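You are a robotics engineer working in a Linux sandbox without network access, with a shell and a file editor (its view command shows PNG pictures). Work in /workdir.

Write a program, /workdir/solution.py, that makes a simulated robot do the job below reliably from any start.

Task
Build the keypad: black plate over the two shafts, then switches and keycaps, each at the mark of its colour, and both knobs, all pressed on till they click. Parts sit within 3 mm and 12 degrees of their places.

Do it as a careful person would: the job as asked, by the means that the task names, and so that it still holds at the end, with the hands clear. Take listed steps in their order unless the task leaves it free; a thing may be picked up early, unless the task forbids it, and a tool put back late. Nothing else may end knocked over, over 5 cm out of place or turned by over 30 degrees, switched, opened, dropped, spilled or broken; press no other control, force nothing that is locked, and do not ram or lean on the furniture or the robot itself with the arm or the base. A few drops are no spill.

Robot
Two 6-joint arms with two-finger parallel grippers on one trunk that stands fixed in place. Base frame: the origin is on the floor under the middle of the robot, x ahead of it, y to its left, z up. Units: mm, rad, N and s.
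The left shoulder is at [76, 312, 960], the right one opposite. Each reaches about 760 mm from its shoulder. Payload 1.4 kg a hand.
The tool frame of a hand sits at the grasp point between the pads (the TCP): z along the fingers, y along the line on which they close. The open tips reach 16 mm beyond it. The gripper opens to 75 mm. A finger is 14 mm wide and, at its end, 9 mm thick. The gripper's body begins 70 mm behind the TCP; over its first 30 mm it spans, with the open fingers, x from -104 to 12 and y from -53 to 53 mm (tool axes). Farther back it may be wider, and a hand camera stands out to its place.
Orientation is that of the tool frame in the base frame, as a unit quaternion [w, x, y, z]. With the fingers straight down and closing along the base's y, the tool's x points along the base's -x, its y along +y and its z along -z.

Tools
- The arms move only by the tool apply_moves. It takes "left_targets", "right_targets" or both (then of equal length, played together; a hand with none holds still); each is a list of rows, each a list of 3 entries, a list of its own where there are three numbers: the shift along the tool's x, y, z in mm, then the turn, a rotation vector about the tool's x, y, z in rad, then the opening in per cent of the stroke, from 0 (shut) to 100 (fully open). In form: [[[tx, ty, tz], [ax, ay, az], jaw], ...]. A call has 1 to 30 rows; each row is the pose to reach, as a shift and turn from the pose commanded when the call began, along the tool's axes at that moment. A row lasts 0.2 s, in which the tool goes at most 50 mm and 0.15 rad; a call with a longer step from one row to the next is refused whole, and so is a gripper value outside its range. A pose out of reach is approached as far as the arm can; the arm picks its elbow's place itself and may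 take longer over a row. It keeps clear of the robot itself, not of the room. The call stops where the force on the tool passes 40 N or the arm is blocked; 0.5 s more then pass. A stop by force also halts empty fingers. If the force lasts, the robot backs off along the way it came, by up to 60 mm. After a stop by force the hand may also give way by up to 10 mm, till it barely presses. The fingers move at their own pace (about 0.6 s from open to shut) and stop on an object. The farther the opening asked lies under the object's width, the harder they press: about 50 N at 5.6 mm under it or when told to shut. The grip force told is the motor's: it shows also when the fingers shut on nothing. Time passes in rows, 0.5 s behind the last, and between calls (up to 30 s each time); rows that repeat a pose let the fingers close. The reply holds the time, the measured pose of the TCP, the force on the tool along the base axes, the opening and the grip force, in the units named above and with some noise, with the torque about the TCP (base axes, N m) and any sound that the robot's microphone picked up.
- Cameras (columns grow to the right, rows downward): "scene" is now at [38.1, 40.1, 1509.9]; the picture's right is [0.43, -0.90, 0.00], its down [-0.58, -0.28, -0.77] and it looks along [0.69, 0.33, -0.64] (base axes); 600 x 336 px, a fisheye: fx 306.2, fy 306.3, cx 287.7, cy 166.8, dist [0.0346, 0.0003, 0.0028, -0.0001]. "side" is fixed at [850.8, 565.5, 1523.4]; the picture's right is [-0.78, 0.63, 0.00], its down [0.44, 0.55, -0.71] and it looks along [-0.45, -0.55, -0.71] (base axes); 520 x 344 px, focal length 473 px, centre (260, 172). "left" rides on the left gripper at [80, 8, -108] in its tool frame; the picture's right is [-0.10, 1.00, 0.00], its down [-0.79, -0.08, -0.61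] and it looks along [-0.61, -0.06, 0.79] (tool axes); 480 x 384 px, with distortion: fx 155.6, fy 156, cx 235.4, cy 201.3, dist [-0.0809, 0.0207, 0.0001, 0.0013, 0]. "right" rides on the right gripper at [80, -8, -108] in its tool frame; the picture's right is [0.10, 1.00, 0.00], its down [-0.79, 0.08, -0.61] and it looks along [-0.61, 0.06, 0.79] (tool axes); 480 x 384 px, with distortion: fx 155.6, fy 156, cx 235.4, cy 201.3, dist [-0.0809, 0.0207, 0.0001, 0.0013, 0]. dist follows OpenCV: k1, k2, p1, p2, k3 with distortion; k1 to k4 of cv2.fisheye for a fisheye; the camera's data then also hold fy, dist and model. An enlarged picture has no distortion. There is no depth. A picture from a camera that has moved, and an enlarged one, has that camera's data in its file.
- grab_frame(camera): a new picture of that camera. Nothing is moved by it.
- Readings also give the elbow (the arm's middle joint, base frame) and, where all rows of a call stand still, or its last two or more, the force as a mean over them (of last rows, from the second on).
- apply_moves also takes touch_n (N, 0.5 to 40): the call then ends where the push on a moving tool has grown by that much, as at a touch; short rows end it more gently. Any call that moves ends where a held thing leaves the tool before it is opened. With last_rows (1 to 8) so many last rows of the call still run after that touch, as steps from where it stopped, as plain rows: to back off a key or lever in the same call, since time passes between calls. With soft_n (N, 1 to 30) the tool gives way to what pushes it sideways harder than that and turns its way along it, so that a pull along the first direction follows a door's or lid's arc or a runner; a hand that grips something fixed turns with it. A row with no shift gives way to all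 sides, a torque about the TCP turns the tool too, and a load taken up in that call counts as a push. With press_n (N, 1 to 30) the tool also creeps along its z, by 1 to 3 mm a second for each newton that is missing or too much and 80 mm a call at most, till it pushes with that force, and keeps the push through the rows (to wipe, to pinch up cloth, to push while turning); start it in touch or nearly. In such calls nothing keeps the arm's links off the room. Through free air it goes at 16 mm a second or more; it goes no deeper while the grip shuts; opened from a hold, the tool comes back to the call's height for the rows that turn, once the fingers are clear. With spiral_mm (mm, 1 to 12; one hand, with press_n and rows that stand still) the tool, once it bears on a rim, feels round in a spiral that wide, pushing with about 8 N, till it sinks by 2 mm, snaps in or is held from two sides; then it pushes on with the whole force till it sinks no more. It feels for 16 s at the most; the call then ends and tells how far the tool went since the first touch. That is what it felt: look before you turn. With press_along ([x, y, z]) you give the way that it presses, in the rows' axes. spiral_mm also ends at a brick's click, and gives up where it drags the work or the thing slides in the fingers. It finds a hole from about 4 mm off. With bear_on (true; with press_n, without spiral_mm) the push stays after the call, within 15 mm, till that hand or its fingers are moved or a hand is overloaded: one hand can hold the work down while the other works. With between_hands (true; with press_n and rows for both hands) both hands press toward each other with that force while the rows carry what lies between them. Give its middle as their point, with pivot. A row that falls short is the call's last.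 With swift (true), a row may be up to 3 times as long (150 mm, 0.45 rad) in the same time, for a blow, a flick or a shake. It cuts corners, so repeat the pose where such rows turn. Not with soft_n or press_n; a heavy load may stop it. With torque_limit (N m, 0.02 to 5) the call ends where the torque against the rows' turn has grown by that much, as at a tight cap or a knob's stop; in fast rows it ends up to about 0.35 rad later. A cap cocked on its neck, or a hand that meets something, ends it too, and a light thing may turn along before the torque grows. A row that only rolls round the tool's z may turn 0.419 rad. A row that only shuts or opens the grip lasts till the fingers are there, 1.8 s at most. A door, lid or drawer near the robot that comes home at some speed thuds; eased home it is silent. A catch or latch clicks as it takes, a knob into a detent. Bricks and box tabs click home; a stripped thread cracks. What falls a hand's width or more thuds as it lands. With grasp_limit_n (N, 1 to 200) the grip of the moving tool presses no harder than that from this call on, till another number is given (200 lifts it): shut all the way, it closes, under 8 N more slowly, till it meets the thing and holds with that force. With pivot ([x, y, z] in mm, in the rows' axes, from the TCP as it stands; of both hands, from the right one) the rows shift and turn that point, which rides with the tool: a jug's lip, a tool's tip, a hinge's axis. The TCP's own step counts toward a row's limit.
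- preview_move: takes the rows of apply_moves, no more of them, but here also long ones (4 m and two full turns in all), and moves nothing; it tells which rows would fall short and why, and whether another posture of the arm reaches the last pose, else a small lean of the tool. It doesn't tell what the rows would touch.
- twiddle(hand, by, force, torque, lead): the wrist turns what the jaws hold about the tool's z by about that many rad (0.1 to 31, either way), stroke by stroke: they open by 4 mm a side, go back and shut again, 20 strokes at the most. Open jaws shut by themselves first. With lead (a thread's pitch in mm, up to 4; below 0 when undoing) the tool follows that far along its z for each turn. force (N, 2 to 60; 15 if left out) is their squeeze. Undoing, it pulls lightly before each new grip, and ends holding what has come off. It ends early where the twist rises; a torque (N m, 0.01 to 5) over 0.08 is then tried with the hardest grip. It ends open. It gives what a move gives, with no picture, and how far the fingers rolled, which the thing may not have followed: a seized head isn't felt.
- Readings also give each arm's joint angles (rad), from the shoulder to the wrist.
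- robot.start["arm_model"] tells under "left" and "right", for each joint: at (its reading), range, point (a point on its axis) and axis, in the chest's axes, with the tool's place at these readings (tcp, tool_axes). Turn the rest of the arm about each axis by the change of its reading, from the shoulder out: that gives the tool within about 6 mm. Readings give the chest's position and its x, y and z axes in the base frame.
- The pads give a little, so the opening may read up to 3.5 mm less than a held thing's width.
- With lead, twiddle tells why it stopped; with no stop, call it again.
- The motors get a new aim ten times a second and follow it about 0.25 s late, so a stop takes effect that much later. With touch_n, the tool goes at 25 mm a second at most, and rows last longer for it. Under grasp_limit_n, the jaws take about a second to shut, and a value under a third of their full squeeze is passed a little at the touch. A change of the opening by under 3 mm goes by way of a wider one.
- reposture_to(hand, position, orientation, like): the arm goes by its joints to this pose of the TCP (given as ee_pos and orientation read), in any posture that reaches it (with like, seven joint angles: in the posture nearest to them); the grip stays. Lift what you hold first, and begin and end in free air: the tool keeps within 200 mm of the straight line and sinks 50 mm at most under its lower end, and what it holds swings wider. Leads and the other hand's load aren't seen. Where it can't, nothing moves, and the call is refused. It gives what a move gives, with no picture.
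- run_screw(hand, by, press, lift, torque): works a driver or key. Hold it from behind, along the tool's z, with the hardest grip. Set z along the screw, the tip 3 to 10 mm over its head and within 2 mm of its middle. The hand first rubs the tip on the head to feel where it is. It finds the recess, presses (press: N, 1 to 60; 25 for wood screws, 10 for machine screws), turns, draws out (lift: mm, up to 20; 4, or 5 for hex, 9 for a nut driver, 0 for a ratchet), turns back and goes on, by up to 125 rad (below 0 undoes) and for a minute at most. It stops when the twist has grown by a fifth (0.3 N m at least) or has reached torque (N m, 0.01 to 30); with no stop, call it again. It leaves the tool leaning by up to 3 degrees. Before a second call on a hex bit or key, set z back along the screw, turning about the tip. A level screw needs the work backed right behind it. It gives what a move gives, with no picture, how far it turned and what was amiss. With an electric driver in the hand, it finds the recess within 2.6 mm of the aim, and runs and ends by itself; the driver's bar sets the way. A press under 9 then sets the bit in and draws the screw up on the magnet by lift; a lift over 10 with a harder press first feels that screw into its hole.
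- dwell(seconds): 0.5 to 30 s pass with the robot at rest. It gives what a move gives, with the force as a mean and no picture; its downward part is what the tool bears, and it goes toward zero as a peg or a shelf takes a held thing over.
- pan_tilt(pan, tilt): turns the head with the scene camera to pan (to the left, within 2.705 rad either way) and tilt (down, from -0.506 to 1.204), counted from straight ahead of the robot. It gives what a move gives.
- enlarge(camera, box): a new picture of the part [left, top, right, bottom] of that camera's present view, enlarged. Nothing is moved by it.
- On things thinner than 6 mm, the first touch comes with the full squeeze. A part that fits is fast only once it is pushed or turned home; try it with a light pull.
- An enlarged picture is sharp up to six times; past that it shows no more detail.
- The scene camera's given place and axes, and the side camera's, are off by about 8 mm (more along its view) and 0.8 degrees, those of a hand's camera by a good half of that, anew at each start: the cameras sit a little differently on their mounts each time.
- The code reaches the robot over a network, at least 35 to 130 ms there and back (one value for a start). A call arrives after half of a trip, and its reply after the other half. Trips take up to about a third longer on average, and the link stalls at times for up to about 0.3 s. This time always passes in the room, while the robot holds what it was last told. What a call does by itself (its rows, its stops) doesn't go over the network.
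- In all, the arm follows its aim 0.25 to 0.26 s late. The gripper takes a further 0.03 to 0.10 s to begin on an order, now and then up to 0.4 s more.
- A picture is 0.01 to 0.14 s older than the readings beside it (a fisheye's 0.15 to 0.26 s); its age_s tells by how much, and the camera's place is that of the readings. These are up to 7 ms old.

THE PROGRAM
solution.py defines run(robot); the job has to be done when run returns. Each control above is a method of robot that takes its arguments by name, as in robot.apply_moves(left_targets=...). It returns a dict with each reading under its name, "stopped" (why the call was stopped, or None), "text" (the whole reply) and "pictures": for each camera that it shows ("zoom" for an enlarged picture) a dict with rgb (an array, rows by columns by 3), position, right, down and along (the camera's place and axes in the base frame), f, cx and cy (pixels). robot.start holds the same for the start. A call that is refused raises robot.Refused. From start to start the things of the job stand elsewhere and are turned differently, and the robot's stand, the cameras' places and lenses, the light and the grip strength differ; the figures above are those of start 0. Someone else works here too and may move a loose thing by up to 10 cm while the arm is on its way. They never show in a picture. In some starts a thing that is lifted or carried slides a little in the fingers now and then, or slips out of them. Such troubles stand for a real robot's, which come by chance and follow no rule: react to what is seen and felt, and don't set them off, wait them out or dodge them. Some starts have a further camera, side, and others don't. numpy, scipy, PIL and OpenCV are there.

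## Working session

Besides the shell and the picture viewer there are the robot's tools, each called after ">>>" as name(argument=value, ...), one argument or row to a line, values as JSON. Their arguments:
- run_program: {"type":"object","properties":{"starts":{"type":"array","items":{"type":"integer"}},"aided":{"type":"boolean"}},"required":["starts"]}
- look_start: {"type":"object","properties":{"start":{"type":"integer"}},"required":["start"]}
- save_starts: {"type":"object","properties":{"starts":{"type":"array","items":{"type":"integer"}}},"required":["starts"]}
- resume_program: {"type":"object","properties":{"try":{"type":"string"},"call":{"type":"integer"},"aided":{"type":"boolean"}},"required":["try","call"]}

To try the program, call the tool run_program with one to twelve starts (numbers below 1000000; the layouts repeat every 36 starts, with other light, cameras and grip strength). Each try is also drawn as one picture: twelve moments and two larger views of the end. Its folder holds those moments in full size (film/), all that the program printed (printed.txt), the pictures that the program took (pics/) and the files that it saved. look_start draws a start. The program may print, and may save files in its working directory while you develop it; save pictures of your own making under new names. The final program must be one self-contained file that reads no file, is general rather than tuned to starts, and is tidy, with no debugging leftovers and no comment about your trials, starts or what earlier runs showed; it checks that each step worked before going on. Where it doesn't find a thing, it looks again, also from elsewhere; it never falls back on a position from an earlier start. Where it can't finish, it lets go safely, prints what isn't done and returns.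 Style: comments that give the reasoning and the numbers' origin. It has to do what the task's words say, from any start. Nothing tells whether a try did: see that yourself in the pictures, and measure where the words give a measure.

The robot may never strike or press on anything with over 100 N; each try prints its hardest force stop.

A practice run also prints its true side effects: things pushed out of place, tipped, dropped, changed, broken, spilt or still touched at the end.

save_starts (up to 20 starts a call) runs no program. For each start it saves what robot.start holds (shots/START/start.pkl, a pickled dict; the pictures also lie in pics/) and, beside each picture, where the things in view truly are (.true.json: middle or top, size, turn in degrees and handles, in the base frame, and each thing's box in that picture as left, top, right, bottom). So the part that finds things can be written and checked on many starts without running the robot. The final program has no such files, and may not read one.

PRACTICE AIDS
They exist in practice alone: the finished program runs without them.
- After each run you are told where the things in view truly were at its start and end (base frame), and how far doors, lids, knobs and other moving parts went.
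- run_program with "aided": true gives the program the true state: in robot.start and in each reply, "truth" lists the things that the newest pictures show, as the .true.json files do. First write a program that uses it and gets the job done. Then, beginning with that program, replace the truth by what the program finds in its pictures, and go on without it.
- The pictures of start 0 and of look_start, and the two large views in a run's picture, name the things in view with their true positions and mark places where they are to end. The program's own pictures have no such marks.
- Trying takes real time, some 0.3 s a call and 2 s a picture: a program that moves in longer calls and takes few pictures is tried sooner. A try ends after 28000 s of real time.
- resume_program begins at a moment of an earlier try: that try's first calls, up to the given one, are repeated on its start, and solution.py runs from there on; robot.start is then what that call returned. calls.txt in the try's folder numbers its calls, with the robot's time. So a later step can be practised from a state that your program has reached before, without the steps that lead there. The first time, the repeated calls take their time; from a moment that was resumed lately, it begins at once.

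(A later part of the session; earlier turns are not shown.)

```bash
cd /workdir; ls; ls src dev runs; wc -l src/*.py dev/*.py; cat src/a_geom.py src/b_shapes.py
```

```text
dev
pics
runs
shots
solution.py
src
start0
dev:
a.png
b.png
base.py
base2.py
build.py
dbg.py
kin.py
lib.py
m.py
m_scene.png
m_side.png
mont.py
plot.py
poses.pkl
t1.py
t10.py
t11.pkl
t11.py
t12.py
t13.py
t2.py
t3.py
t4.py
t5.py
t6.py
t7.py
t8.py
t9.py
tab.py
util.py
x1.py
x2.py
x3.py
x4.py

runs:
002_start1
004_start0
005_start3
006_start17
006_start3
006_start33
007_start3
008_start3
009_start3
010_start3
011_start3
012_start3
013_start3

src:
a_geom.py
b_shapes.py
c_vision.py
d_arm.py
   86 src/a_geom.py
  135 src/b_shapes.py
  176 src/c_vision.py
  161 src/d_arm.py
   50 dev/base.py
   77 dev/base2.py
   13 dev/build.py
   28 dev/dbg.py
   63 dev/kin.py
   48 dev/lib.py
   10 dev/m.py
   11 dev/mont.py
    7 dev/plot.py
    5 dev/t1.py
   13 dev/t10.py
   20 dev/t11.py
   32 dev/t12.py
   20 dev/t13.py
   80 dev/t2.py
   52 dev/t3.py
   16 dev/t4.py
   25 dev/t5.py
   19 dev/t6.py
   20 dev/t7.py
   14 dev/t8.py
   10 dev/t9.py
   14 dev/tab.py
   19 dev/util.py
  129 dev/x1.py
   44 dev/x2.py
   16 dev/x3.py
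   27 dev/x4.py
 1440 total
"""Builds the keypad: plate, four switches, four keycaps and two knobs, in that order.

The head camera finds the things to about a centimetre. All finer work goes by the
camera on the hand: wire models of the parts are fitted to the edges in its pictures,
so a held part and its seat are measured in one frame, whatever the motors read.

Poses are 4 x 4 matrices; lengths are in mm, angles in rad, forces in N.
"""
import itertools

import cv2
import numpy as np
from scipy.ndimage import map_coordinates
from scipy.optimize import least_squares
from scipy.spatial import ConvexHull
from scipy.spatial.transform import Rotation

DEG = np.pi / 180
UP = np.array([0.0, 0.0, 1.0])


class Setback(Exception):
    """A step did not work out; the caller looks again and tries anew."""


# ------------------------------------------------------------------ poses

def shift(x=0.0, y=0.0, z=0.0):
    pose = np.eye(4)
    pose[:3, 3] = x, y, z
    return pose


def turn(axis, angle):
    i, j = {"x": (1, 2), "y": (2, 0), "z": (0, 1)}[axis]
    pose = np.eye(4)
    pose[i, i] = pose[j, j] = np.cos(angle)
    pose[j, i], pose[i, j] = np.sin(angle), -np.sin(angle)
    return pose


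def from_vector(vector):
    """The pose of a rotation vector and a shift, given as six numbers."""
    pose = shift(*vector[3:])
    pose[:3, :3] = Rotation.from_rotvec(vector[:3]).as_matrix()
    return pose


def to_vector(pose):
    return np.r_[Rotation.from_matrix(pose[:3, :3]).as_rotvec(), pose[:3, 3]]


def inverse(pose):
    result = np.eye(4)
    result[:3, :3] = pose[:3, :3].T
    result[:3, 3] = -pose[:3, :3].T @ pose[:3, 3]
    return result


def carry(pose, points):
    return np.asarray(points, float) @ pose[:3, :3].T + pose[:3, 3]


def unit(vectors):
    return vectors / (np.linalg.norm(vectors, axis=-1, keepdims=True) + 1e-12)


def wrap(angle, period=2 * np.pi):
    return (angle + period / 2) % period - period / 2


def yaw_of(pose):
    return np.arctan2(pose[1, 0], pose[0, 0])


def lean_of(pose):
    return np.arccos(np.clip(pose[2, 2], -1, 1))


def upright(position, yaw):
    return shift(*position) @ turn("z", yaw)


def box_corners(low, high):
    return np.array(list(itertools.product(*zip(low, high))), float)


# ------------------------------------------------------------------ the things

COLOURS = ("red", "yellow", "green", "blue")

# Sizes as measured in enlarged pictures. The case's frame lies in its top face, in the
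# middle of the row of sockets; a part's frame lies in the middle of its underside.
CASE_HEIGHT = 20.0
CASE_LOW, CASE_HIGH = (-98.0, -40.0, -CASE_HEIGHT), (98.0, 26.0, 0.0)
SOCKET_X = (-42.0, -14.0, 14.0, 42.0)
SHAFT_X = (-76.0, 76.0)
MARK_Y = -29.0


class Shape:
    """Convex blocks, and points along their edges at which pictures are searched."""

    def __init__(self):
        self.blocks, self.paints, self.corners = [], [], np.zeros((0, 3))
        self.samples = []
        self._edges = None

    def block(self, corners, paint):
        planes = np.unique(ConvexHull(corners).equations.round(6), axis=0)
        self.blocks.append(planes)
        self.paints.append(paint)
        self.corners = np.vstack([self.corners, corners])
        return self

    def edge(self, start, end, normals, paint, step):
        """An edge of the last block. It counts where just one of its two faces shows."""
        start, end = np.array(start, float), np.array(end, float)
        count = max(1, round(np.linalg.norm(end - start) / step))
        for part in (np.arange(count) + 0.7) / (count + 0.4):
            self.samples.append((start + part * (end - start), unit(end - start), *normals,
                                 paint, len(self.blocks) - 1))

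    def stack(self, levels, paint, step=1.5, x=0.0, sides=4, rims=None):
        """A block through level outlines (z, half length[, half width]), square or round."""
        angles = (np.arange(sides) + 0.5) * 2 * np.pi / sides
        outline = np.c_[np.cos(angles), np.sin(angles)] * (np.sqrt(2) if sides == 4 else 1)
        rings = np.array([np.c_[outline * half + (x, 0), np.full(sides, z)] for z, *half in levels])
        self.block(rings.reshape(-1, 3), paint)
        if step is None:
            return self
        onward = np.roll(rings, -1, axis=1)
        walls = unit(np.cross((onward - rings)[:-1], rings[1:] - rings[:-1]))
        faces = [np.tile(-UP, (sides, 1)), *walls, np.tile(UP, (sides, 1))]
        for k, i in itertools.product(range(len(rings)), range(sides)):
            if rims is None or k in rims:
                self.edge(rings[k, i], onward[k, i], (faces[k][i], faces[k + 1][i]), paint, step)
            if k < len(walls):
                self.edge(rings[k, i], rings[k + 1, i], (walls[k, i - 1], walls[k, i]), paint, step)
        return self

    def patch(self, outline, paint, step):
        """A painted area, anticlockwise, on top of the last block."""
        for start, end in zip(outline, np.roll(outline, -1, axis=0)):
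            outward = unit(np.cross(end - start, UP))
            self.edge(start, end, (UP, 0.01 * outward - UP), paint, step)
        return self

    @property
    def edges(self):
        if self._edges is None:
            self._edges = [np.array(column) for column in zip(*self.samples)]
        return self._edges


def rectangle(x, y, length, width, z=0.0):
    signs = np.array([(-1, -1), (1, -1), (1, 1), (-1, 1)])
    return np.c_[signs * (length / 2, width / 2) + (x, y), np.full(4, z)]


def circle(radius, z, count=36):
    angles = np.arange(count) * 2 * np.pi / count
    return np.c_[radius * np.cos(angles), radius * np.sin(angles), np.full(count, z)]


def case_shape(order, s=(196, 66, -7, -29, 19.9, 13.3, 15), marks_only=False):
    shape = Shape().block(box_corners(CASE_LOW, CASE_HIGH), "body")
    for x, colour in zip(SOCKET_X, order):
        shape.patch(rectangle(x, s[3], s[4], s[5], 0.3), colour, 3)
    if not marks_only:
        shape.patch(rectangle(0, s[2], s[0], s[1]), "pale", 4)
        for x in SOCKET_X:
            shape.patch(rectangle(x, 0, s[6], s[6]), "any", 4)
    for x in SHAFT_X:
        shape.stack([(0.1, 4.5), (4.5, 4.5), (16, 3)], "steel", None, x, 8)
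    return shape


def plate_shape(s=(91.85, 17.85, 3.7, 14.8)):
    # Its sides mirror what is near, so only the top's rims count.
    shape = Shape().stack([(0, s[0], s[1]), (s[2], s[0], s[1])], "dark", 3, rims=(1,))
    for x in SOCKET_X:
        shape.patch(rectangle(x, 0, s[3], s[3], s[2]), "any", 2)
    return shape


def switch_shape(colour, s=(6.87, 7, 7.72, 13.8, 15.4, 6.35, 3.55, 17.3, 2.2, 20, 21.25, 1.45, -0.2, 5.8, 1.5)):
    shape = Shape().stack([(s[12], s[13]), (s[14], s[0]), (s[1], s[0])], "dark", rims=(0, 1))
    shape.stack([(s[1], s[2]), (s[3], s[2]), (s[4], s[5])], colour)
    shape.stack([(s[4], s[6]), (s[7], s[6])], "pale")
    return shape.stack([(s[7], s[8]), (s[9], s[8]), (s[10], s[11])], "pale", rims=(1, 2))


def keycap_shape(colour, s=(8.9, 6.6, 10.8, 7.3, 8.92)):
    return Shape().stack([(0, s[0]), (s[1], s[4]), (s[2], s[3])], colour)


def knob_shape(s=(10.5, 15.5)):
    shape = Shape().stack([(0, 11), (s[1] - 1, 11), (s[1], s[0])], "steel", None, sides=12)
    return shape.patch(circle(s[0], s[1]), "pale", 2)


# The fingertips in the tool frame, as the hand camera shows them: 11.5 mm wide, about 2 mm
# thick at the end and 6 mm at 26 mm above it; the edge away from the camera slopes.
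TIP_Z, TIP_FRONT, TIP_BACK = 16.0, 6.0, -5.5


def finger_shape(opening, s=(1.8, -10.5, 6.4, 21.5)):
    shape = Shape()
    sections = [(TIP_Z, TIP_BACK, s[0]), (s[1], -28, s[2]), (-45, -70, s[3])]
    for side, pair in itertools.product((-1, 1), zip(sections, sections[1:])):
        shape.block(np.vstack([box_corners((back, side * opening / 2, z),
                                           (TIP_FRONT, side * (opening / 2 + thick), z))
                               for z, back, thick in pair]), "dark")
        start, end = (np.array([TIP_FRONT, side * (opening / 2 + thick), z]) for z, _, thick in pair)
        front = np.array([1.0, 0, 0])
        shape.edge(start, end + (0 if start[2] == TIP_Z else 0.6) * (start - end),
                   (front, unit(side * np.cross(front, end - start))), "dark", 1.5)
        if start[2] == TIP_Z:
            shape.edge(start - (0, side * 1.6, 0), start - (0, side * 0.5, 0), (front, UP), "dark", 0.25)
    return shape
```

```bash
cd /workdir; cat src/c_vision.py src/d_arm.py
```

```text
# ------------------------------------------------------------------ pictures

def ramp(values, low, high):
    return np.clip((values - low) / (high - low), 0, 1)


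def likeness(rgb, paint):
    """How much colours look like a paint; it falls by about 1 across that paint's edge."""
    rgb = np.asarray(rgb, np.float32)
    if paint == "any":
        return 2 * np.log(rgb.mean(-1).clip(0) + 15)
    if paint == "pale":
        # Wood and the four colours all lack one primary, white and steel do not.
        return 1.2 * np.log(rgb.min(-1).clip(0) + 15)
    if paint == "dark":
        # Low for black and for its grey sheen, high for wood even in shadow, and for white.
        return -1.5 * np.log((rgb[..., 0] - 0.6 * rgb[..., 2]).clip(0) + 12)
    hsv = cv2.cvtColor(rgb.reshape(-1, 1, 3).clip(0, 255) / 255, cv2.COLOR_RGB2HSV).reshape(rgb.shape)
    hue, saturation = (hsv[..., 0] + 60) % 360 - 60, hsv[..., 1]
    # Hue outlasts shade and glare. The wood's is 25 to 31 degrees and the warm-lit white's
    # saturation up to 0.32, which sets the bounds for red and yellow.
    rise, fall, least = {"red": ((-30, -15), (19, 12), 0.35), "yellow": ((30, 38), (75, 62), 0.35),
                         "green": ((60, 85), (185, 165), 0.15), "blue": ((180, 200), (270, 250), 0.1)}[paint]
    return (ramp(hue, *rise) * ramp(hue, *fall) * ramp(saturation, least, least + 0.15)
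            * ramp(hsv[..., 2], 0.04, 0.1))


class View:
    """An enlarged (so undistorted) picture and the pose of its camera."""

    def __init__(self, picture, pose):
        self.rgb = cv2.GaussianBlur(picture["rgb"].astype(np.float32), (0, 0), 0.6)
        self.focal = picture["f"]
        self.centre = np.array([picture["cx"], picture["cy"]]) - 0.5
        self.size = np.array(self.rgb.shape[1::-1])
        self.pose = pose
        self.eye = pose[:3, 3]

    def pixels(self, points):
        local = carry(inverse(self.pose), points)
        return local[..., :2] / np.maximum(local[..., 2:], 1) * self.focal + self.centre

    def shows(self, points, border=0):
        pixels = self.pixels(points)
        return ((pixels >= border) & (pixels <= self.size - 1 - border)).all(-1)

    def on_level(self, pixels, z):
        """Where the rays through these pixels meet the level plane at height z."""
        flat = (np.asarray(pixels, float) - self.centre) / self.focal
        rays = np.concatenate([flat, np.ones(flat.shape[:-1] + (1,))], -1) @ self.pose[:3, :3].T
        return self.eye + rays * (z - self.eye[2]) / np.minimum(rays[..., 2:], -1e-3)

    def colours(self, pixels):
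        return np.stack([map_coordinates(self.rgb[..., k], [pixels[..., 1], pixels[..., 0]],
                                         order=1, mode="nearest") for k in range(3)], -1)

    def blobs(self, paint, z, least, most):
        """The middles, at height z, of the patches of a paint that span least to most mm2."""
        if paint == "pale":
            brightest = self.rgb.max(-1)
            mask = (self.rgb.min(-1) > 0.52 * brightest) & (brightest > 70)
        else:
            mask = likeness(self.rgb, paint) > 0.6
        mask = cv2.morphologyEx(mask.astype(np.uint8), cv2.MORPH_OPEN, np.ones((2, 2)))
        found = []
        for contour in cv2.findContours(mask, cv2.RETR_LIST, cv2.CHAIN_APPROX_SIMPLE)[0]:
            hull = cv2.convexHull(contour)
            moments = cv2.moments(hull)
            if moments["m00"] < 12 or cv2.contourArea(contour, oriented=True) > 0:
                continue
            point = self.on_level(np.array([moments["m10"], moments["m01"]]) / moments["m00"], z)
            sight = point - self.eye
            depth = sight @ self.pose[:3, 2]
            pixel_area = (depth / self.focal) ** 2 * depth / np.linalg.norm(sight)
            area = (moments["m00"] + cv2.arcLength(hull, True) / 2) * pixel_area
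            if least < area < most:
                found.append(point)
        return found


def crossings(planes, starts, ways):
    """The stretch (first, last) of each line start + t * way that lies in a convex block."""
    heights = starts @ planes[:, :3].T + planes[:, 3]
    slopes = ways @ planes[:, :3].T
    times = -heights / np.where(abs(slopes) < 1e-9, 1e-9, slopes)
    entering = slopes < -1e-9
    return np.where(entering, times, -np.inf).max(1), np.where(entering, np.inf, times).min(1)


def outline(shape, pose, view, others):
    """The shape's edge points that the view should show, and the outward direction at each."""
    points, tangents, first, second, paints, owners = shape.edges
    eye = carry(inverse(pose), view.eye)
    sights = unit(eye - points)
    chosen = np.flatnonzero((((sights * first).sum(1) > 0) != ((sights * second).sum(1) > 0))
                            & view.shows(carry(pose, points), 4))
    outward = unit(np.cross(tangents[chosen], sights[chosen]))
    outward *= np.sign((outward * (first + second)[chosen]).sum(1))[:, None]
    clear = np.ones(len(chosen), bool)
    for other, other_pose in [(shape, pose), *others]:
        relative = inverse(other_pose) @ pose
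        for side in (-0.7, 0.7):
            starts = carry(relative, points[chosen] + side * outward)
            ways = unit(carry(relative, eye) - starts)
            for k, (planes, paint) in enumerate(zip(other.blocks, other.paints)):
                enter, leave = crossings(planes, starts, ways)
                hit = (enter < leave) & ~((other_pose is pose) & (owners[chosen] == k))
                # Hidden behind that block, or lost against it for having the same paint.
                clear &= ~(hit & ((leave > 1.0) | ((side > 0) & (paints[chosen] == paint))))
    return chosen[clear], outward[clear]


def find_edges(shape, pose, view, others, reach):
    """Seeks each outline point's edge within reach (mm) across it.

    Gives the points (shape's frame), the normals of the planes through the camera and the
    edges found (base frame), each point's mm per pixel, and how distinct its edge is."""
    chosen, outward = outline(shape, pose, view, others)
    points, tangents, paints = shape.edges[0][chosen], shape.edges[1][chosen], shape.edges[4][chosen]
    if not len(chosen):
        return points, points, np.zeros(0), np.zeros(0)
    pixels = view.pixels(carry(pose, points))
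    along = unit(view.pixels(carry(pose, points + 0.1 * tangents)) - pixels)
    across = along[:, ::-1] * (1, -1)
    across *= np.sign((across * (view.pixels(carry(pose, points + 0.1 * outward)) - pixels)).sum(1))[:, None]
    scales = (carry(pose, points) - view.eye) @ view.pose[:3, 2] / view.focal
    limits = np.maximum(reach / scales, 2.0)
    steps = np.arange(-np.ceil(limits.max()) - 4, np.ceil(limits.max()) + 4.1, 0.5)
    lines = pixels[:, None] + across[:, None] * steps[:, None]
    profiles = np.mean([view.colours(lines + k * along[:, None]) for k in (-1.5, 0, 1.5)], 0)
    likes = np.zeros(profiles.shape[:2])
    for paint in set(paints):
        likes[paints == paint] = likeness(profiles[paints == paint], paint)
    falls, middles = likes[:, 4:-12] - likes[:, 12:-4], steps[8:-8]
    falls[paints == "any"] = abs(falls[paints == "any"])
    nearness = 1 - 0.4 * (middles / limits[:, None]) ** 2
    best = np.where(nearness >= 0.6, np.tanh(1.3 * falls) * nearness, -9).argmax(1)
    rows = np.arange(len(best))[:, None]
    # The edge lies where the colour changes fastest; that is free of the paints' thresholds.
    window = best[:, None] + 8 + np.arange(-4, 5)
    contrast = unit(profiles[rows, window[:, :1] - 1] - profiles[rows, window[:, -1:] + 1])
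    slopes = ((profiles[rows, window - 1] - profiles[rows, window + 1]) * contrast).sum(-1)
    weights = (slopes - 0.5 * slopes.max(1, keepdims=True)).clip(1e-6)
    found = pixels + across * ((steps[window] * weights).sum(1) / weights.sum(1))[:, None]
    rays = np.c_[(found - view.centre) / view.focal, np.ones(len(found))]
    normals = unit(np.cross(rays, np.c_[along, np.zeros(len(found))])) @ view.pose[:3, :3].T
    return points, normals, scales, ramp(falls[rows[:, 0], best], 0.12, 0.45)


def track(shape, guess, views, others, spread, reaches):
    """Fits a shape's pose to the views' edges, searching ever more narrowly.

    spread is how far the guess may be off (three turns, three shifts, in the shape's frame).
    Gives the pose and the share of the outline that then lies on edges."""
    pose, share = guess, 0.0
    stiffness = 1 / np.asarray(spread, float) ** 2
    for reach in reaches:
        found = [find_edges(shape, pose, view, others, reach) for view in views]
        points, normals, scales, distinct = (np.concatenate(column) for column in zip(*found))
        if len(points) < 8:
            return pose, 0.0
        eyes = np.concatenate([np.tile(view.eye, (len(edges[0]), 1)) for view, edges in zip(views, found)])
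        # Neighbouring points err alike, so each is trusted to 0.25 mm or a pixel only.
        noise = np.hypot(0.25, scales)
        for _ in range(5):
            misses = ((carry(pose, points) - eyes) * normals).sum(1)
            local = normals @ pose[:3, :3]
            slopes = np.c_[np.cross(points, local), local]
            weights = distinct / noise ** 2 / (1 + (misses / np.maximum(reach / 3, 0.7 * scales)) ** 2)
            step = np.linalg.solve(slopes.T * weights @ slopes + np.diag(stiffness),
                                   -slopes.T @ (weights * misses) - stiffness * to_vector(inverse(guess) @ pose))
            pose = pose @ from_vector(step)
        share = np.mean(distinct * (abs(misses) < np.maximum(0.35, scales)))
    return pose, share



# ------------------------------------------------------------------ the arms

def camera_pose(picture):
    pose = shift(*picture["position"])
    axes = np.array([picture["right"], picture["down"], picture["along"]]).T
    pose[:3, :3] = Rotation.from_matrix(axes).as_matrix()
    return pose


def enlarge_on(robot, camera, lens, local):
    """An enlarged picture that holds these points (camera's frame), up to the sharp six times."""
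    local = np.array(local, float)
    local[:, 2] = np.maximum(local[:, 2], 0.4 * np.hypot(local[:, 0], local[:, 1]))
    matrix = np.array([[lens["f"], 0, lens["cx"]], [0, lens["fy"], lens["cy"]], [0, 0, 1]])
    project = cv2.fisheye.projectPoints if len(lens["dist"]) == 4 else cv2.projectPoints
    pixels = project(local[None], np.zeros(3), np.zeros(3), matrix, np.array(lens["dist"], float))[0]
    size = np.array(lens["rgb"].shape[1::-1], float)
    pixels = pixels.reshape(-1, 2).clip(0, size)
    half = size / 2 * np.clip((np.ptp(pixels, axis=0) / size).max(), 1 / 6, 1)
    middle = np.clip((pixels.min(0) + pixels.max(0)) / 2, half, size - half)
    box = [int(round(value)) for value in (*(middle - half), *(middle + half))]
    return robot.enlarge(camera=camera, box=box)["pictures"]["zoom"]


def hand_pose(position, heading, tilt):
    """Fingers down but leaning by tilt toward heading, closing level; the camera trails."""
    return upright(position, heading) @ turn("y", np.pi - tilt)


class Arm:
    """One arm. Its poses are true ones: the read pose, put right by the joints' offsets."""

    # Lengths and ranges from robot.start["arm_model"]: azimuth, shoulder, elbow (0 is
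    # straight), pitch, yaw, roll. The azimuth is kept to the front and the arm's own side.
    UPPER, FORE, WRIST, BEND = 264.0, 252.3, 73.6, 0.2402
    LOW = np.array([-1.9, -1.536, 0.0, -1.536, -1.536, -2.059])
    HIGH = np.array([1.9, 2.059, 2.814, 1.536, 1.536, 2.059])
    TO_TCP = shift(44, 0, 166.6)
    STROKE = 75.0

    def __init__(self, robot, hand):
        self.robot, self.hand = robot, hand
        self.side = 1 if hand == "left" else -1
        self.root = np.array(robot.start["chest position"]) + (60, 300 * self.side, 0)
        self.offsets = np.zeros(6)
        self.jaw = self.STROKE
        self.note(robot.start)
        self.lens = robot.start["pictures"][hand]
        # The camera's place and axes on the gripper, as the robot's data give them.
        right, along = np.array([(-0.0975 * self.side, 0.9952, 0), (-0.6092, -0.0597 * self.side, 0.7908)])
        self.given_mount = camera_pose({"position": (80, 8 * self.side, -108), "right": right,
                                        "down": np.cross(along, right), "along": along})
        self.mount = self.given_mount

    def note(self, reply):
        w, x, y, z = reply[f"{self.hand}_orientation"]
        self.read = shift(*reply[f"{self.hand}_ee_pos"])
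        self.read[:3, :3] = Rotation.from_quat([x, y, z, w]).as_matrix()
        self.opening = reply[f"{self.hand}_grip_width"]
        return reply

    def forward(self, joints):
        azimuth, shoulder, elbow, pitch, yaw, roll = joints
        return (upright(self.root, azimuth) @ shift(20) @ turn("y", shoulder) @ shift(z=self.UPPER)
                @ turn("y", elbow) @ shift(z=self.FORE) @ turn("y", pitch + self.BEND)
                @ shift(z=self.WRIST) @ turn("x", -yaw) @ turn("z", roll) @ self.TO_TCP)

    def solve(self, pose):
        """The joint angles for a pose, and how many mm the arm is short of full stretch."""
        wrist = pose[:3, 3] - pose[:3, :3] @ self.TO_TCP[:3, 3] - self.root
        azimuth = np.arctan2(wrist[1], wrist[0])
        axes = turn("z", -azimuth)[:3, :3] @ pose[:3, :3]
        slope = np.arctan2(axes[0, 2], axes[2, 2]) % (2 * np.pi)
        out = np.hypot(wrist[0], wrist[1]) - 20 - self.WRIST * np.sin(slope)
        high = wrist[2] - self.WRIST * np.cos(slope)
        span = np.hypot(out, high)
        elbow = np.arccos(np.clip((span ** 2 - self.UPPER ** 2 - self.FORE ** 2)
                                  / (2 * self.UPPER * self.FORE), -1, 1))
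        shoulder = np.arctan2(out, high) - np.arctan2(self.FORE * np.sin(elbow),
                                                      self.UPPER + self.FORE * np.cos(elbow))
        joints = [azimuth, shoulder, elbow, slope - shoulder - elbow - self.BEND,
                  np.arcsin(np.clip(axes[1, 2], -1, 1)), np.arctan2(axes[1, 0], axes[1, 1])]
        return np.array(joints), self.UPPER + self.FORE - span

    def offset(self, pose, offsets):
        joints = self.solve(pose)[0]
        return self.forward(joints + offsets) @ inverse(self.forward(joints)) @ pose

    @property
    def pose(self):
        return self.offset(self.read, self.offsets)

    def as_read(self, pose):
        """What the motors will read at a true pose; the second pass takes out the first's error."""
        read = self.offset(pose, -self.offsets)
        return read @ inverse(self.offset(read, self.offsets)) @ pose

    def send(self, steps, options):
        rows = [[step[3:].tolist(), step[:3].tolist(), 100 * self.jaw / self.STROKE] for step in steps]
        reply = self.note(self.robot.apply_moves(**{f"{self.hand}_targets": rows}, **options))
        log("  call", self.hand, len(rows), {k: v for k, v in options.items() if k != "press_along"}, "at", self.pose[:3, 3], "F", np.array(reply[f"{self.hand}_wrist_force"]), self.opening, remarks(reply), end="")  # DBG
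        return reply

    def follow(self, poses, jaw=None, **options):
        """Runs through the poses, a row each. The rows count from the commanded pose, but are
        reckoned from the read one: so every call also makes up for the sag that has built up."""
        self.jaw = self.jaw if jaw is None else float(np.clip(jaw, 0, self.STROKE))
        origin, reads = self.read, [self.as_read(pose) for pose in poses]
        while reads:
            steps = [to_vector(inverse(origin) @ read) for read in reads[:30]]
            reply = self.send(steps, options)
            log("     miss", self.read[:3, 3] - reads[len(steps) - 1][:3, 3])  # DBG
            if reply["stopped"]:
                break
            origin, reads = reads[len(steps) - 1], reads[30:]
        return reply

    def line(self, goal, pace=30.0, rest=1, **options):
        """A straight move at pace mm a row, and rest rows at its end to settle."""
        start = self.pose
        way = to_vector(inverse(start) @ goal)
        count = int(np.ceil(max(np.linalg.norm(way[3:]) / pace, np.linalg.norm(way[:3]) / 0.1, 1e-3)))
        parts = [*np.linspace(0, 1, count + 1)[1:], *[1.0] * rest]
        return self.follow([start @ from_vector(way * part) for part in parts], **options)

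    def swing(self, start, goal):
        """Poses from start to goal by even turns of the joints, which stay in range that way.
        Where that would dip under the straight line, they are raised to it."""
        first, last = self.solve(self.as_read(start))[0], self.solve(self.as_read(goal))[0]
        for count in itertools.count(2):
            poses = []
            for part in np.linspace(0, 1, count + 1):
                eased = part - 0.5 * np.sin(2 * np.pi * part) / (2 * np.pi)
                pose = self.forward(first + eased * (last - first) + self.offsets)
                pose[2, 3] = max(pose[2, 3], start[2, 3] + eased * (goal[2, 3] - start[2, 3]))
                poses.append(pose)
            poses[0], poses[-1] = start, goal
            steps = np.array([to_vector(inverse(a) @ b) for a, b in zip(poses, poses[1:])])
            # A row may go 50 mm and 0.15 rad.
            if np.linalg.norm(steps[:, 3:], axis=1).max() < 44 and np.linalg.norm(steps[:, :3], axis=1).max() < 0.135:
                return poses[1:]

    def stay(self, rows, jaw=None, **options):
        """Rows without any shift: the least one would jolt the joints."""
        self.jaw = self.jaw if jaw is None else float(np.clip(jaw, 0, self.STROKE))
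        return self.send([np.zeros(6)] * rows, options)

    def grip(self, jaw, rows=3):
        return self.stay(rows, jaw)

    def look(self, points):
        """A view from the hand's camera that holds these points."""
        local = carry(inverse(self.pose @ self.mount), points)
        picture = enlarge_on(self.robot, self.hand, self.lens, local)
        self.read = camera_pose(picture) @ inverse(self.given_mount)
        return View(picture, self.pose @ self.mount)

    def fingers(self):
        return finger_shape(self.opening), self.pose
```

```bash
cd /workdir; cat dev/x1.py dev/dbg.py dev/build.py dev/lib.py
```

```text
def tq(robot, name, k=0):
    t = [t for t in robot.start["truth"] if t["name"] == name][k]
    return upright([*t["centre"][:2], t["foot_top_z"][0]], t["yaw"] * DEG)

def around(shape, pose, margin):
    c = shape.corners
    return carry(pose, box_corners(c.min(0) - margin, c.max(0) + margin))

def travel(arm, goal, height=850, jaw=None):
    start = arm.pose
    a = shift(z=max(0, height - start[2, 3])) @ start
    b = shift(z=max(0, height - goal[2, 3])) @ goal
    poses = arm.swing(start, a) + arm.swing(a, b) + [b]
    arm.follow(poses, jaw)
    arm.line(goal, 15)

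def settle(arm, goal, tol=(.6, 1.2), tries=4):
    for _ in range(tries):
        e = arm.pose[:3, 3] - goal[:3, 3]
        if np.hypot(e[0], e[1]) < tol[0] and abs(e[2]) < tol[1]: break
        arm.line(goal, 10)
    log("settled", arm.pose[:3, 3] - goal[:3, 3], to_vector(inverse(goal) @ arm.pose)[:3] / DEG)

def cal_mount(arm):
    v = arm.look(carry(arm.pose, box_corners((0, -55, -15), (6, 55, 22))))
    sh = finger_shape(75)
    T, q = track(sh, arm.pose, [v], [], [.002, .002, .008, 6, 6, 6], (9, 5, 2, 1, .6))
    d = inverse(arm.pose) @ T
    log("mount", pv(d), q, sketch(v, sh, T))
    arm.mount = inverse(d) @ arm.mount

def marks_pose(v, guess):
    P = []; Q = []
    for x, c in zip(SOCKET_X, COLOURS):
        b = v.blobs(c, guess[2, 3], 120, 600); m = carry(guess, [x, MARK_Y, 0])
        if b:
            b = min(b, key=lambda p: np.linalg.norm(p - m))
            if np.linalg.norm(b - m) < 40: P.append([x, MARK_Y, 0]); Q.append(b)
    P = np.array(P); Q = np.array(Q)
    d = np.polyfit(P[:, 0], Q, 1)[0]; T = upright([0, 0, 0], np.arctan2(d[1], d[0]))
    c = v.eye + (Q.mean(0) - v.eye) / np.linalg.norm(d)
    T[:3, 3] = c - carry(T, P.mean(0))
    return T

def calibrate(arm, case, poses):
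    data = []; sh = case_shape(COLOURS)
    for k, P in enumerate(poses):
        travel(arm, P)
        if k == 0: cal_mount(arm)
        v = arm.look(around(sh, case, 25 if k == 0 else 10))
        g = marks_pose(v, case) if k < 2 else case
        T, q = track(sh, g, [v], [arm.fingers()], [.08, .08, .1, 15, 15, 15], (8, 6, 4, 2, 1, .6))
        log("case", pv(T), q, sketch(v, sh, T, [arm.fingers()]))
        data.append((arm.read, inverse(arm.pose) @ T))
        def res(x):
            C = upright(x[6:9], x[9])
            return np.r_[np.concatenate([to_vector(inverse(C) @ arm.offset(r, x[:6]) @ from_vector(np.r_[x[10:13], 0, 0, 0]) @ t) / [.005, .005, .005, 1, 1, 1] for r, t in data]), x[:6] / [.01, .015, .015, .05, .05, .05], x[10:13] / .008]
        x = least_squares(res, np.r_[arm.offsets, T[:3, 3], yaw_of(T), 0, 0, 0], x_scale=[.01] * 6 + [1] * 3 + [.01] * 4).x
        arm.offsets = x[:6]; case = upright(x[6:9], x[9])
        log("cal", x[:6] / DEG, x[6:9], x[9] / DEG, x[10:] / DEG, np.std(res(x)))
    arm.mount = from_vector(np.r_[x[10:13], 0, 0, 0]) @ arm.mount
    return case

def grasp_pose(part, heading, tilt, low):
    T = hand_pose([0, 0, 0], heading, tilt)
    p = part[:3, 3] - carry(T, [0, 0, 11.5])
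    p[2] = part[2, 3] + low - min(carry(T, [(TIP_FRONT, 0, TIP_Z), (TIP_BACK, 0, TIP_Z)])[:, 2])
    return shift(*p) @ T

def see(arm, sh, guess, spread, reaches, margin=4, others=(), tag=""):
    v = arm.look(around(sh, guess, margin)); o = [arm.fingers(), *others]
    T, q = track(sh, guess, [v], o, spread, reaches)
    log("see", tag, pv(T), "moved", pv(inverse(guess) @ T), q, sketch(v, sh, T, o, tag))
    return T

def pick(arm, sh, part, heading, tilt, low, width, period=np.pi / 2, paint=None):
    hd = lambda T: heading + (wrap(yaw_of(T) - heading, period) if period else 0)
    travel(arm, shift(z=30) @ grasp_pose(part, hd(part), tilt, low), jaw=width + 16)
    if paint:
        v = arm.look(around(sh, part, 15)); zc = 15.5 if paint == "pale" else 8
        b = min(v.blobs(paint, part[2, 3] + zc, 100, 600), key=lambda p: np.linalg.norm(p - part[:3, 3]))
        part = upright(b - zc * UP, yaw_of(part))
    part = see(arm, sh, part, [.01, .01, .2, 5, 5, 3], (4, 2, 1, .6) if paint else (8, 5, 3, 2, 1, .6), tag="hover")
    G = grasp_pose(part, hd(part), tilt, low)
    arm.line(shift(z=14) @ G, 10); arm.line(G, 5)
    part = see(arm, sh, part, [.01, .01, .2, 5, 5, 3], (3, 2, 1, .6), tag="down")
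    G = grasp_pose(part, hd(part), tilt, low); settle(arm, G)
    part = see(arm, sh, part, [.01, .01, .2, 5, 5, 3], (3, 2, 1, .6), tag="ready")
    r = arm.grip(0, 4); log("gripped", r[arm.hand + "_grip_width"], r[arm.hand + "_finger_force"])
    held = inverse(arm.pose) @ part; log("held0", pv(held))
    arm.line(shift(z=30) @ arm.pose, 10)
    T = see(arm, sh, arm.pose @ held, [.05, .05, .05, 2, 2, 2], (2, 1, .6), tag="held"); held = inverse(arm.pose) @ T
    log("held1", pv(held))
    return held

CS = case_shape(COLOURS)
def hover(arm, sh, held, case, seat, h, others=(), period=np.pi / 2, heading=None):
    def goal(case):
        S = case @ seat
        G = S @ inverse(held)
        k = wrap(heading - np.arctan2(-G[0, 1], G[1, 1]))
        k = k - wrap(k, period) if period else k
        return S @ turn("z", k) @ inverse(held)
    travel(arm, shift(z=h + 12) @ goal(case))
    for hh in (h + 3, h):
        case = see(arm, CS, case, [.02, .02, .03, 5, 5, 5], (5, 3, 1.5, .7), 6, [(sh, arm.pose @ held), *[(s, case @ p) for s, p in others]], "case")
        arm.line(shift(z=hh) @ goal(case), 8); settle(arm, shift(z=hh) @ goal(case))
    return case, goal(case)

def state(arm, sh, held, case, seat, others=()):
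    case = see(arm, CS, case, [.02, .02, .03, 5, 5, 5], (3, 1.5, .7), 6, [(sh, arm.pose @ held), *[(s, case @ p) for s, p in others]], "case")
    T = see(arm, sh, arm.pose @ held, [.05, .05, .05, 2, 2, 2], (2, 1, .6), tag="held")
    log("STATE by held", pv(inverse(case @ seat) @ arm.pose @ held), "seen", pv(inverse(case @ seat) @ T))
    return case

def press(arm, force, rows=10, **k):
    down = arm.pose[:3, :3].T @ -UP; p0 = arm.pose
    r = arm.stay(rows, press_n=force, press_along=down.tolist(), **k)
    log("PRESS", force, k, "moved", arm.pose[:3, 3] - p0[:3, 3], "F", r[arm.hand + "_wrist_force"], remarks(r))
    return r

def start_up(robot):
    L = Arm(robot, "left"); R = Arm(robot, "right")
    travel(R, hand_pose([200, -530, 1050], -60 * DEG, 10 * DEG))
    case = shift(z=20) @ tq(robot, "keypad case"); a = yaw_of(case) + np.pi / 2; C = case[:3, 3]
    e = np.array([np.cos(a), np.sin(a), 0])
    case = calibrate(L, case, [hand_pose(C + UP * z + e * d, a + h * DEG, t * DEG) for z, d, h, t in ((110, 0, 0, 10), (75, 15, 0, 30), (75, 0, -55, 20), (75, 0, 30, 5), (70, 0, -80, 30))])
    return L, case, a



import pickle, time
np.set_printoptions(precision=2, suppress=True, linewidth=200)
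_count = {"n": 0, "img": 0}
def log(*a, end="\n"):
    if not a[0].startswith("     miss") and _count.get("open"): print(file=open("log.txt", "a"))
    _count["open"] = end == ""
    a = [round(float(x), 2) if isinstance(x, (float, np.floating)) else x for x in a]
    print(*a, end=end, file=open("log.txt", "a"))
def remarks(r):
    print(r["text"], "\n", file=open("texts.txt", "a"))
    ex = {a: b for a, b in r.items() if not any(a.endswith(e) for e in ("_pos", "orientation", "_force", "torque", "width", "angles", "elbow", "position", "axes", "tilt", "truth", "pictures", "text", "clock", "mean force", "z of")) and b is not None}
    return f"t={r['clock']} " + (str(ex) if ex else "")
def pv(T):
    v = to_vector(T); return f"{v[3:]} {v[:3] / DEG}"
def sketch(view, shape, pose, others=(), txt="", sc=2):
    im = cv2.resize(view.rgb.clip(0, 255).astype(np.uint8)[..., ::-1], None, fx=sc, fy=sc, interpolation=cv2.INTER_CUBIC); im = (255 * (im / 255) ** .75).astype(np.uint8)
    P, N, S, D = find_edges(shape, pose, view, others, .7)
    W = carry(pose, P); m = ((W - view.eye) * N).sum(1)
    for w, n, mm, d in zip(W, N, m, D):
        u = (view.pixels(w) + .5) * sc; cv2.circle(im, tuple(u.astype(int).tolist()), 1, (255, 255, 0), -1)
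        if d > .3:
            u = (view.pixels(w - n * mm) + .5) * sc; cv2.circle(im, tuple(u.astype(int).tolist()), 1, (255, 0, 255) if abs(mm) > .3 else (0, 255, 0), -1)
    cv2.putText(im, txt, (2, 14), 0, .55, (255, 255, 255), 1)
    _count["img"] += 1
    cv2.imwrite("fit_%03d.jpg" % _count["img"], im)
    return _count["img"]
import sys,glob,re
# python3 dev/build.py [final] [extra files...]
final='final' in sys.argv
extra=[a for a in sys.argv[1:] if a!='final']
src=''.join(open(f).read() for f in sorted(glob.glob('/workdir/src/[a-y]_*.py')))
if final:
    src=''.join(l for l in src.splitlines(True) if '# DBG' not in l)
else:
    src+=open('/workdir/dev/dbg.py').read()
for e in extra: src+='\n\n'+open(e).read()
open('/workdir/solution.py','w').write(src)
compile(src,'solution.py','exec')
print(len(src.splitlines()),'lines')
import glob,json,pickle,os
for _f in sorted(glob.glob('/workdir/src/[a-y]_*.py')): exec(compile(open(_f).read(),_f,'exec'))
np.set_printoptions(precision=2,suppress=True,linewidth=160)
def load(f):
    d=json.load(open(f[:-4]+'.json')); d={k:(np.array(v) if isinstance(v,list) else v) for k,v in d.items()}
    d['rgb']=cv2.imread(f)[...,::-1].copy(); return d
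def campose(p):
    T=shift(*p['position']); T[:3,:3]=Rotation.from_matrix(np.array([p['right'],p['down'],p['along']]).T).as_matrix(); return T
def draw(view,shape,pose,others=(),crop=None,sc=3,txt=''):
    im=cv2.resize(view.rgb.clip(0,255).astype(np.uint8)[...,::-1],None,fx=sc,fy=sc,interpolation=cv2.INTER_CUBIC); im=(255*(im/255)**.75).astype(np.uint8)
    P,N,S,D=find_edges(shape,pose,view,others,.7)
    W=carry(pose,P); m=((W-view.eye)*N).sum(1)
    for w,n,mm,d in zip(W,N,m,D):
        u=(view.pixels(w)+.5)*sc; cv2.circle(im,tuple(u.astype(int).tolist()),1,(255,255,0),-1)
        if d>.3: u=(view.pixels(w-n*mm)+.5)*sc; cv2.circle(im,tuple(u.astype(int).tolist()),1,(255,0,255) if abs(mm)>.3 else (0,255,0),-1)
    if crop:
        c=(view.pixels(carry(pose,shape.corners.mean(0)))*sc).astype(int); im=np.pad(im,((crop,crop),(crop,crop),(0,0))); c=np.clip(c,0,np.array(im.shape[1::-1])-2*crop); im=im[c[1]:c[1]+2*crop,c[0]:c[0]+2*crop].copy()
    cv2.putText(im,txt,(2,12),0,.45,(255,255,255),1)
    return im
def mont(ims,n,f='/workdir/dev/a.png'):
    H=max(i.shape[0] for i in ims);W=max(i.shape[1] for i in ims)
    ims=[np.pad(i,((0,H-i.shape[0]),(0,W-i.shape[1]),(0,0))) for i in ims]
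    while len(ims)%n: ims.append(np.zeros_like(ims[0]))
    cv2.imwrite(f,np.vstack([np.hstack(ims[i:i+n]) for i in range(0,len(ims),n)]))
def fit_shapes(make,x0,steps,prior,iters=6,reach=.7,verbose=True):
    """make(x)-> list of (shape,pose,view,others); Gauss-Newton with edge planes held fixed"""
    x=np.array(x0,float); steps=np.array(steps,float); prior=np.array(prior,float)
    for it in range(iters):
        items=make(x); data=[]
        for sh,T,v,o in items:
            ch,_=outline(sh,T,v,o); P,N,S,D=find_edges(sh,T,v,o,reach); data.append((ch,N,S,D,len(sh.edges[0])))
        def res(x):
            out=[]
            for (sh,T,v,o),(ch,N,S,D,n) in zip(make(x),data):
                if len(sh.edges[0])!=n: return None
                out.append(((carry(T,sh.edges[0][ch])-v.eye)*N).sum(1))
            return np.concatenate(out)
        r=res(x); D=np.concatenate([d[3] for d in data]); J=[]
        for k in range(len(x)):
            for sg in(1,-1):
                y=x.copy(); y[k]+=sg*steps[k]; rr=res(y)
                if rr is not None: J.append((rr-r)/(sg*steps[k])); break
            else: J.append(0*r)
        J=np.array(J).T; w=D/(1+(r/.15)**2)/.2**2
        H=J.T*w@J+np.diag(1/prior**2)
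        x=x+np.linalg.solve(H,-J.T@(w*r)-(x-x0)/prior**2)
        if verbose: print(it,np.sqrt(np.average(r**2,weights=w)).round(3),np.mean(D*(abs(r)<.25)).round(2))
    return x,np.sqrt(np.diag(np.linalg.inv(H)))
```

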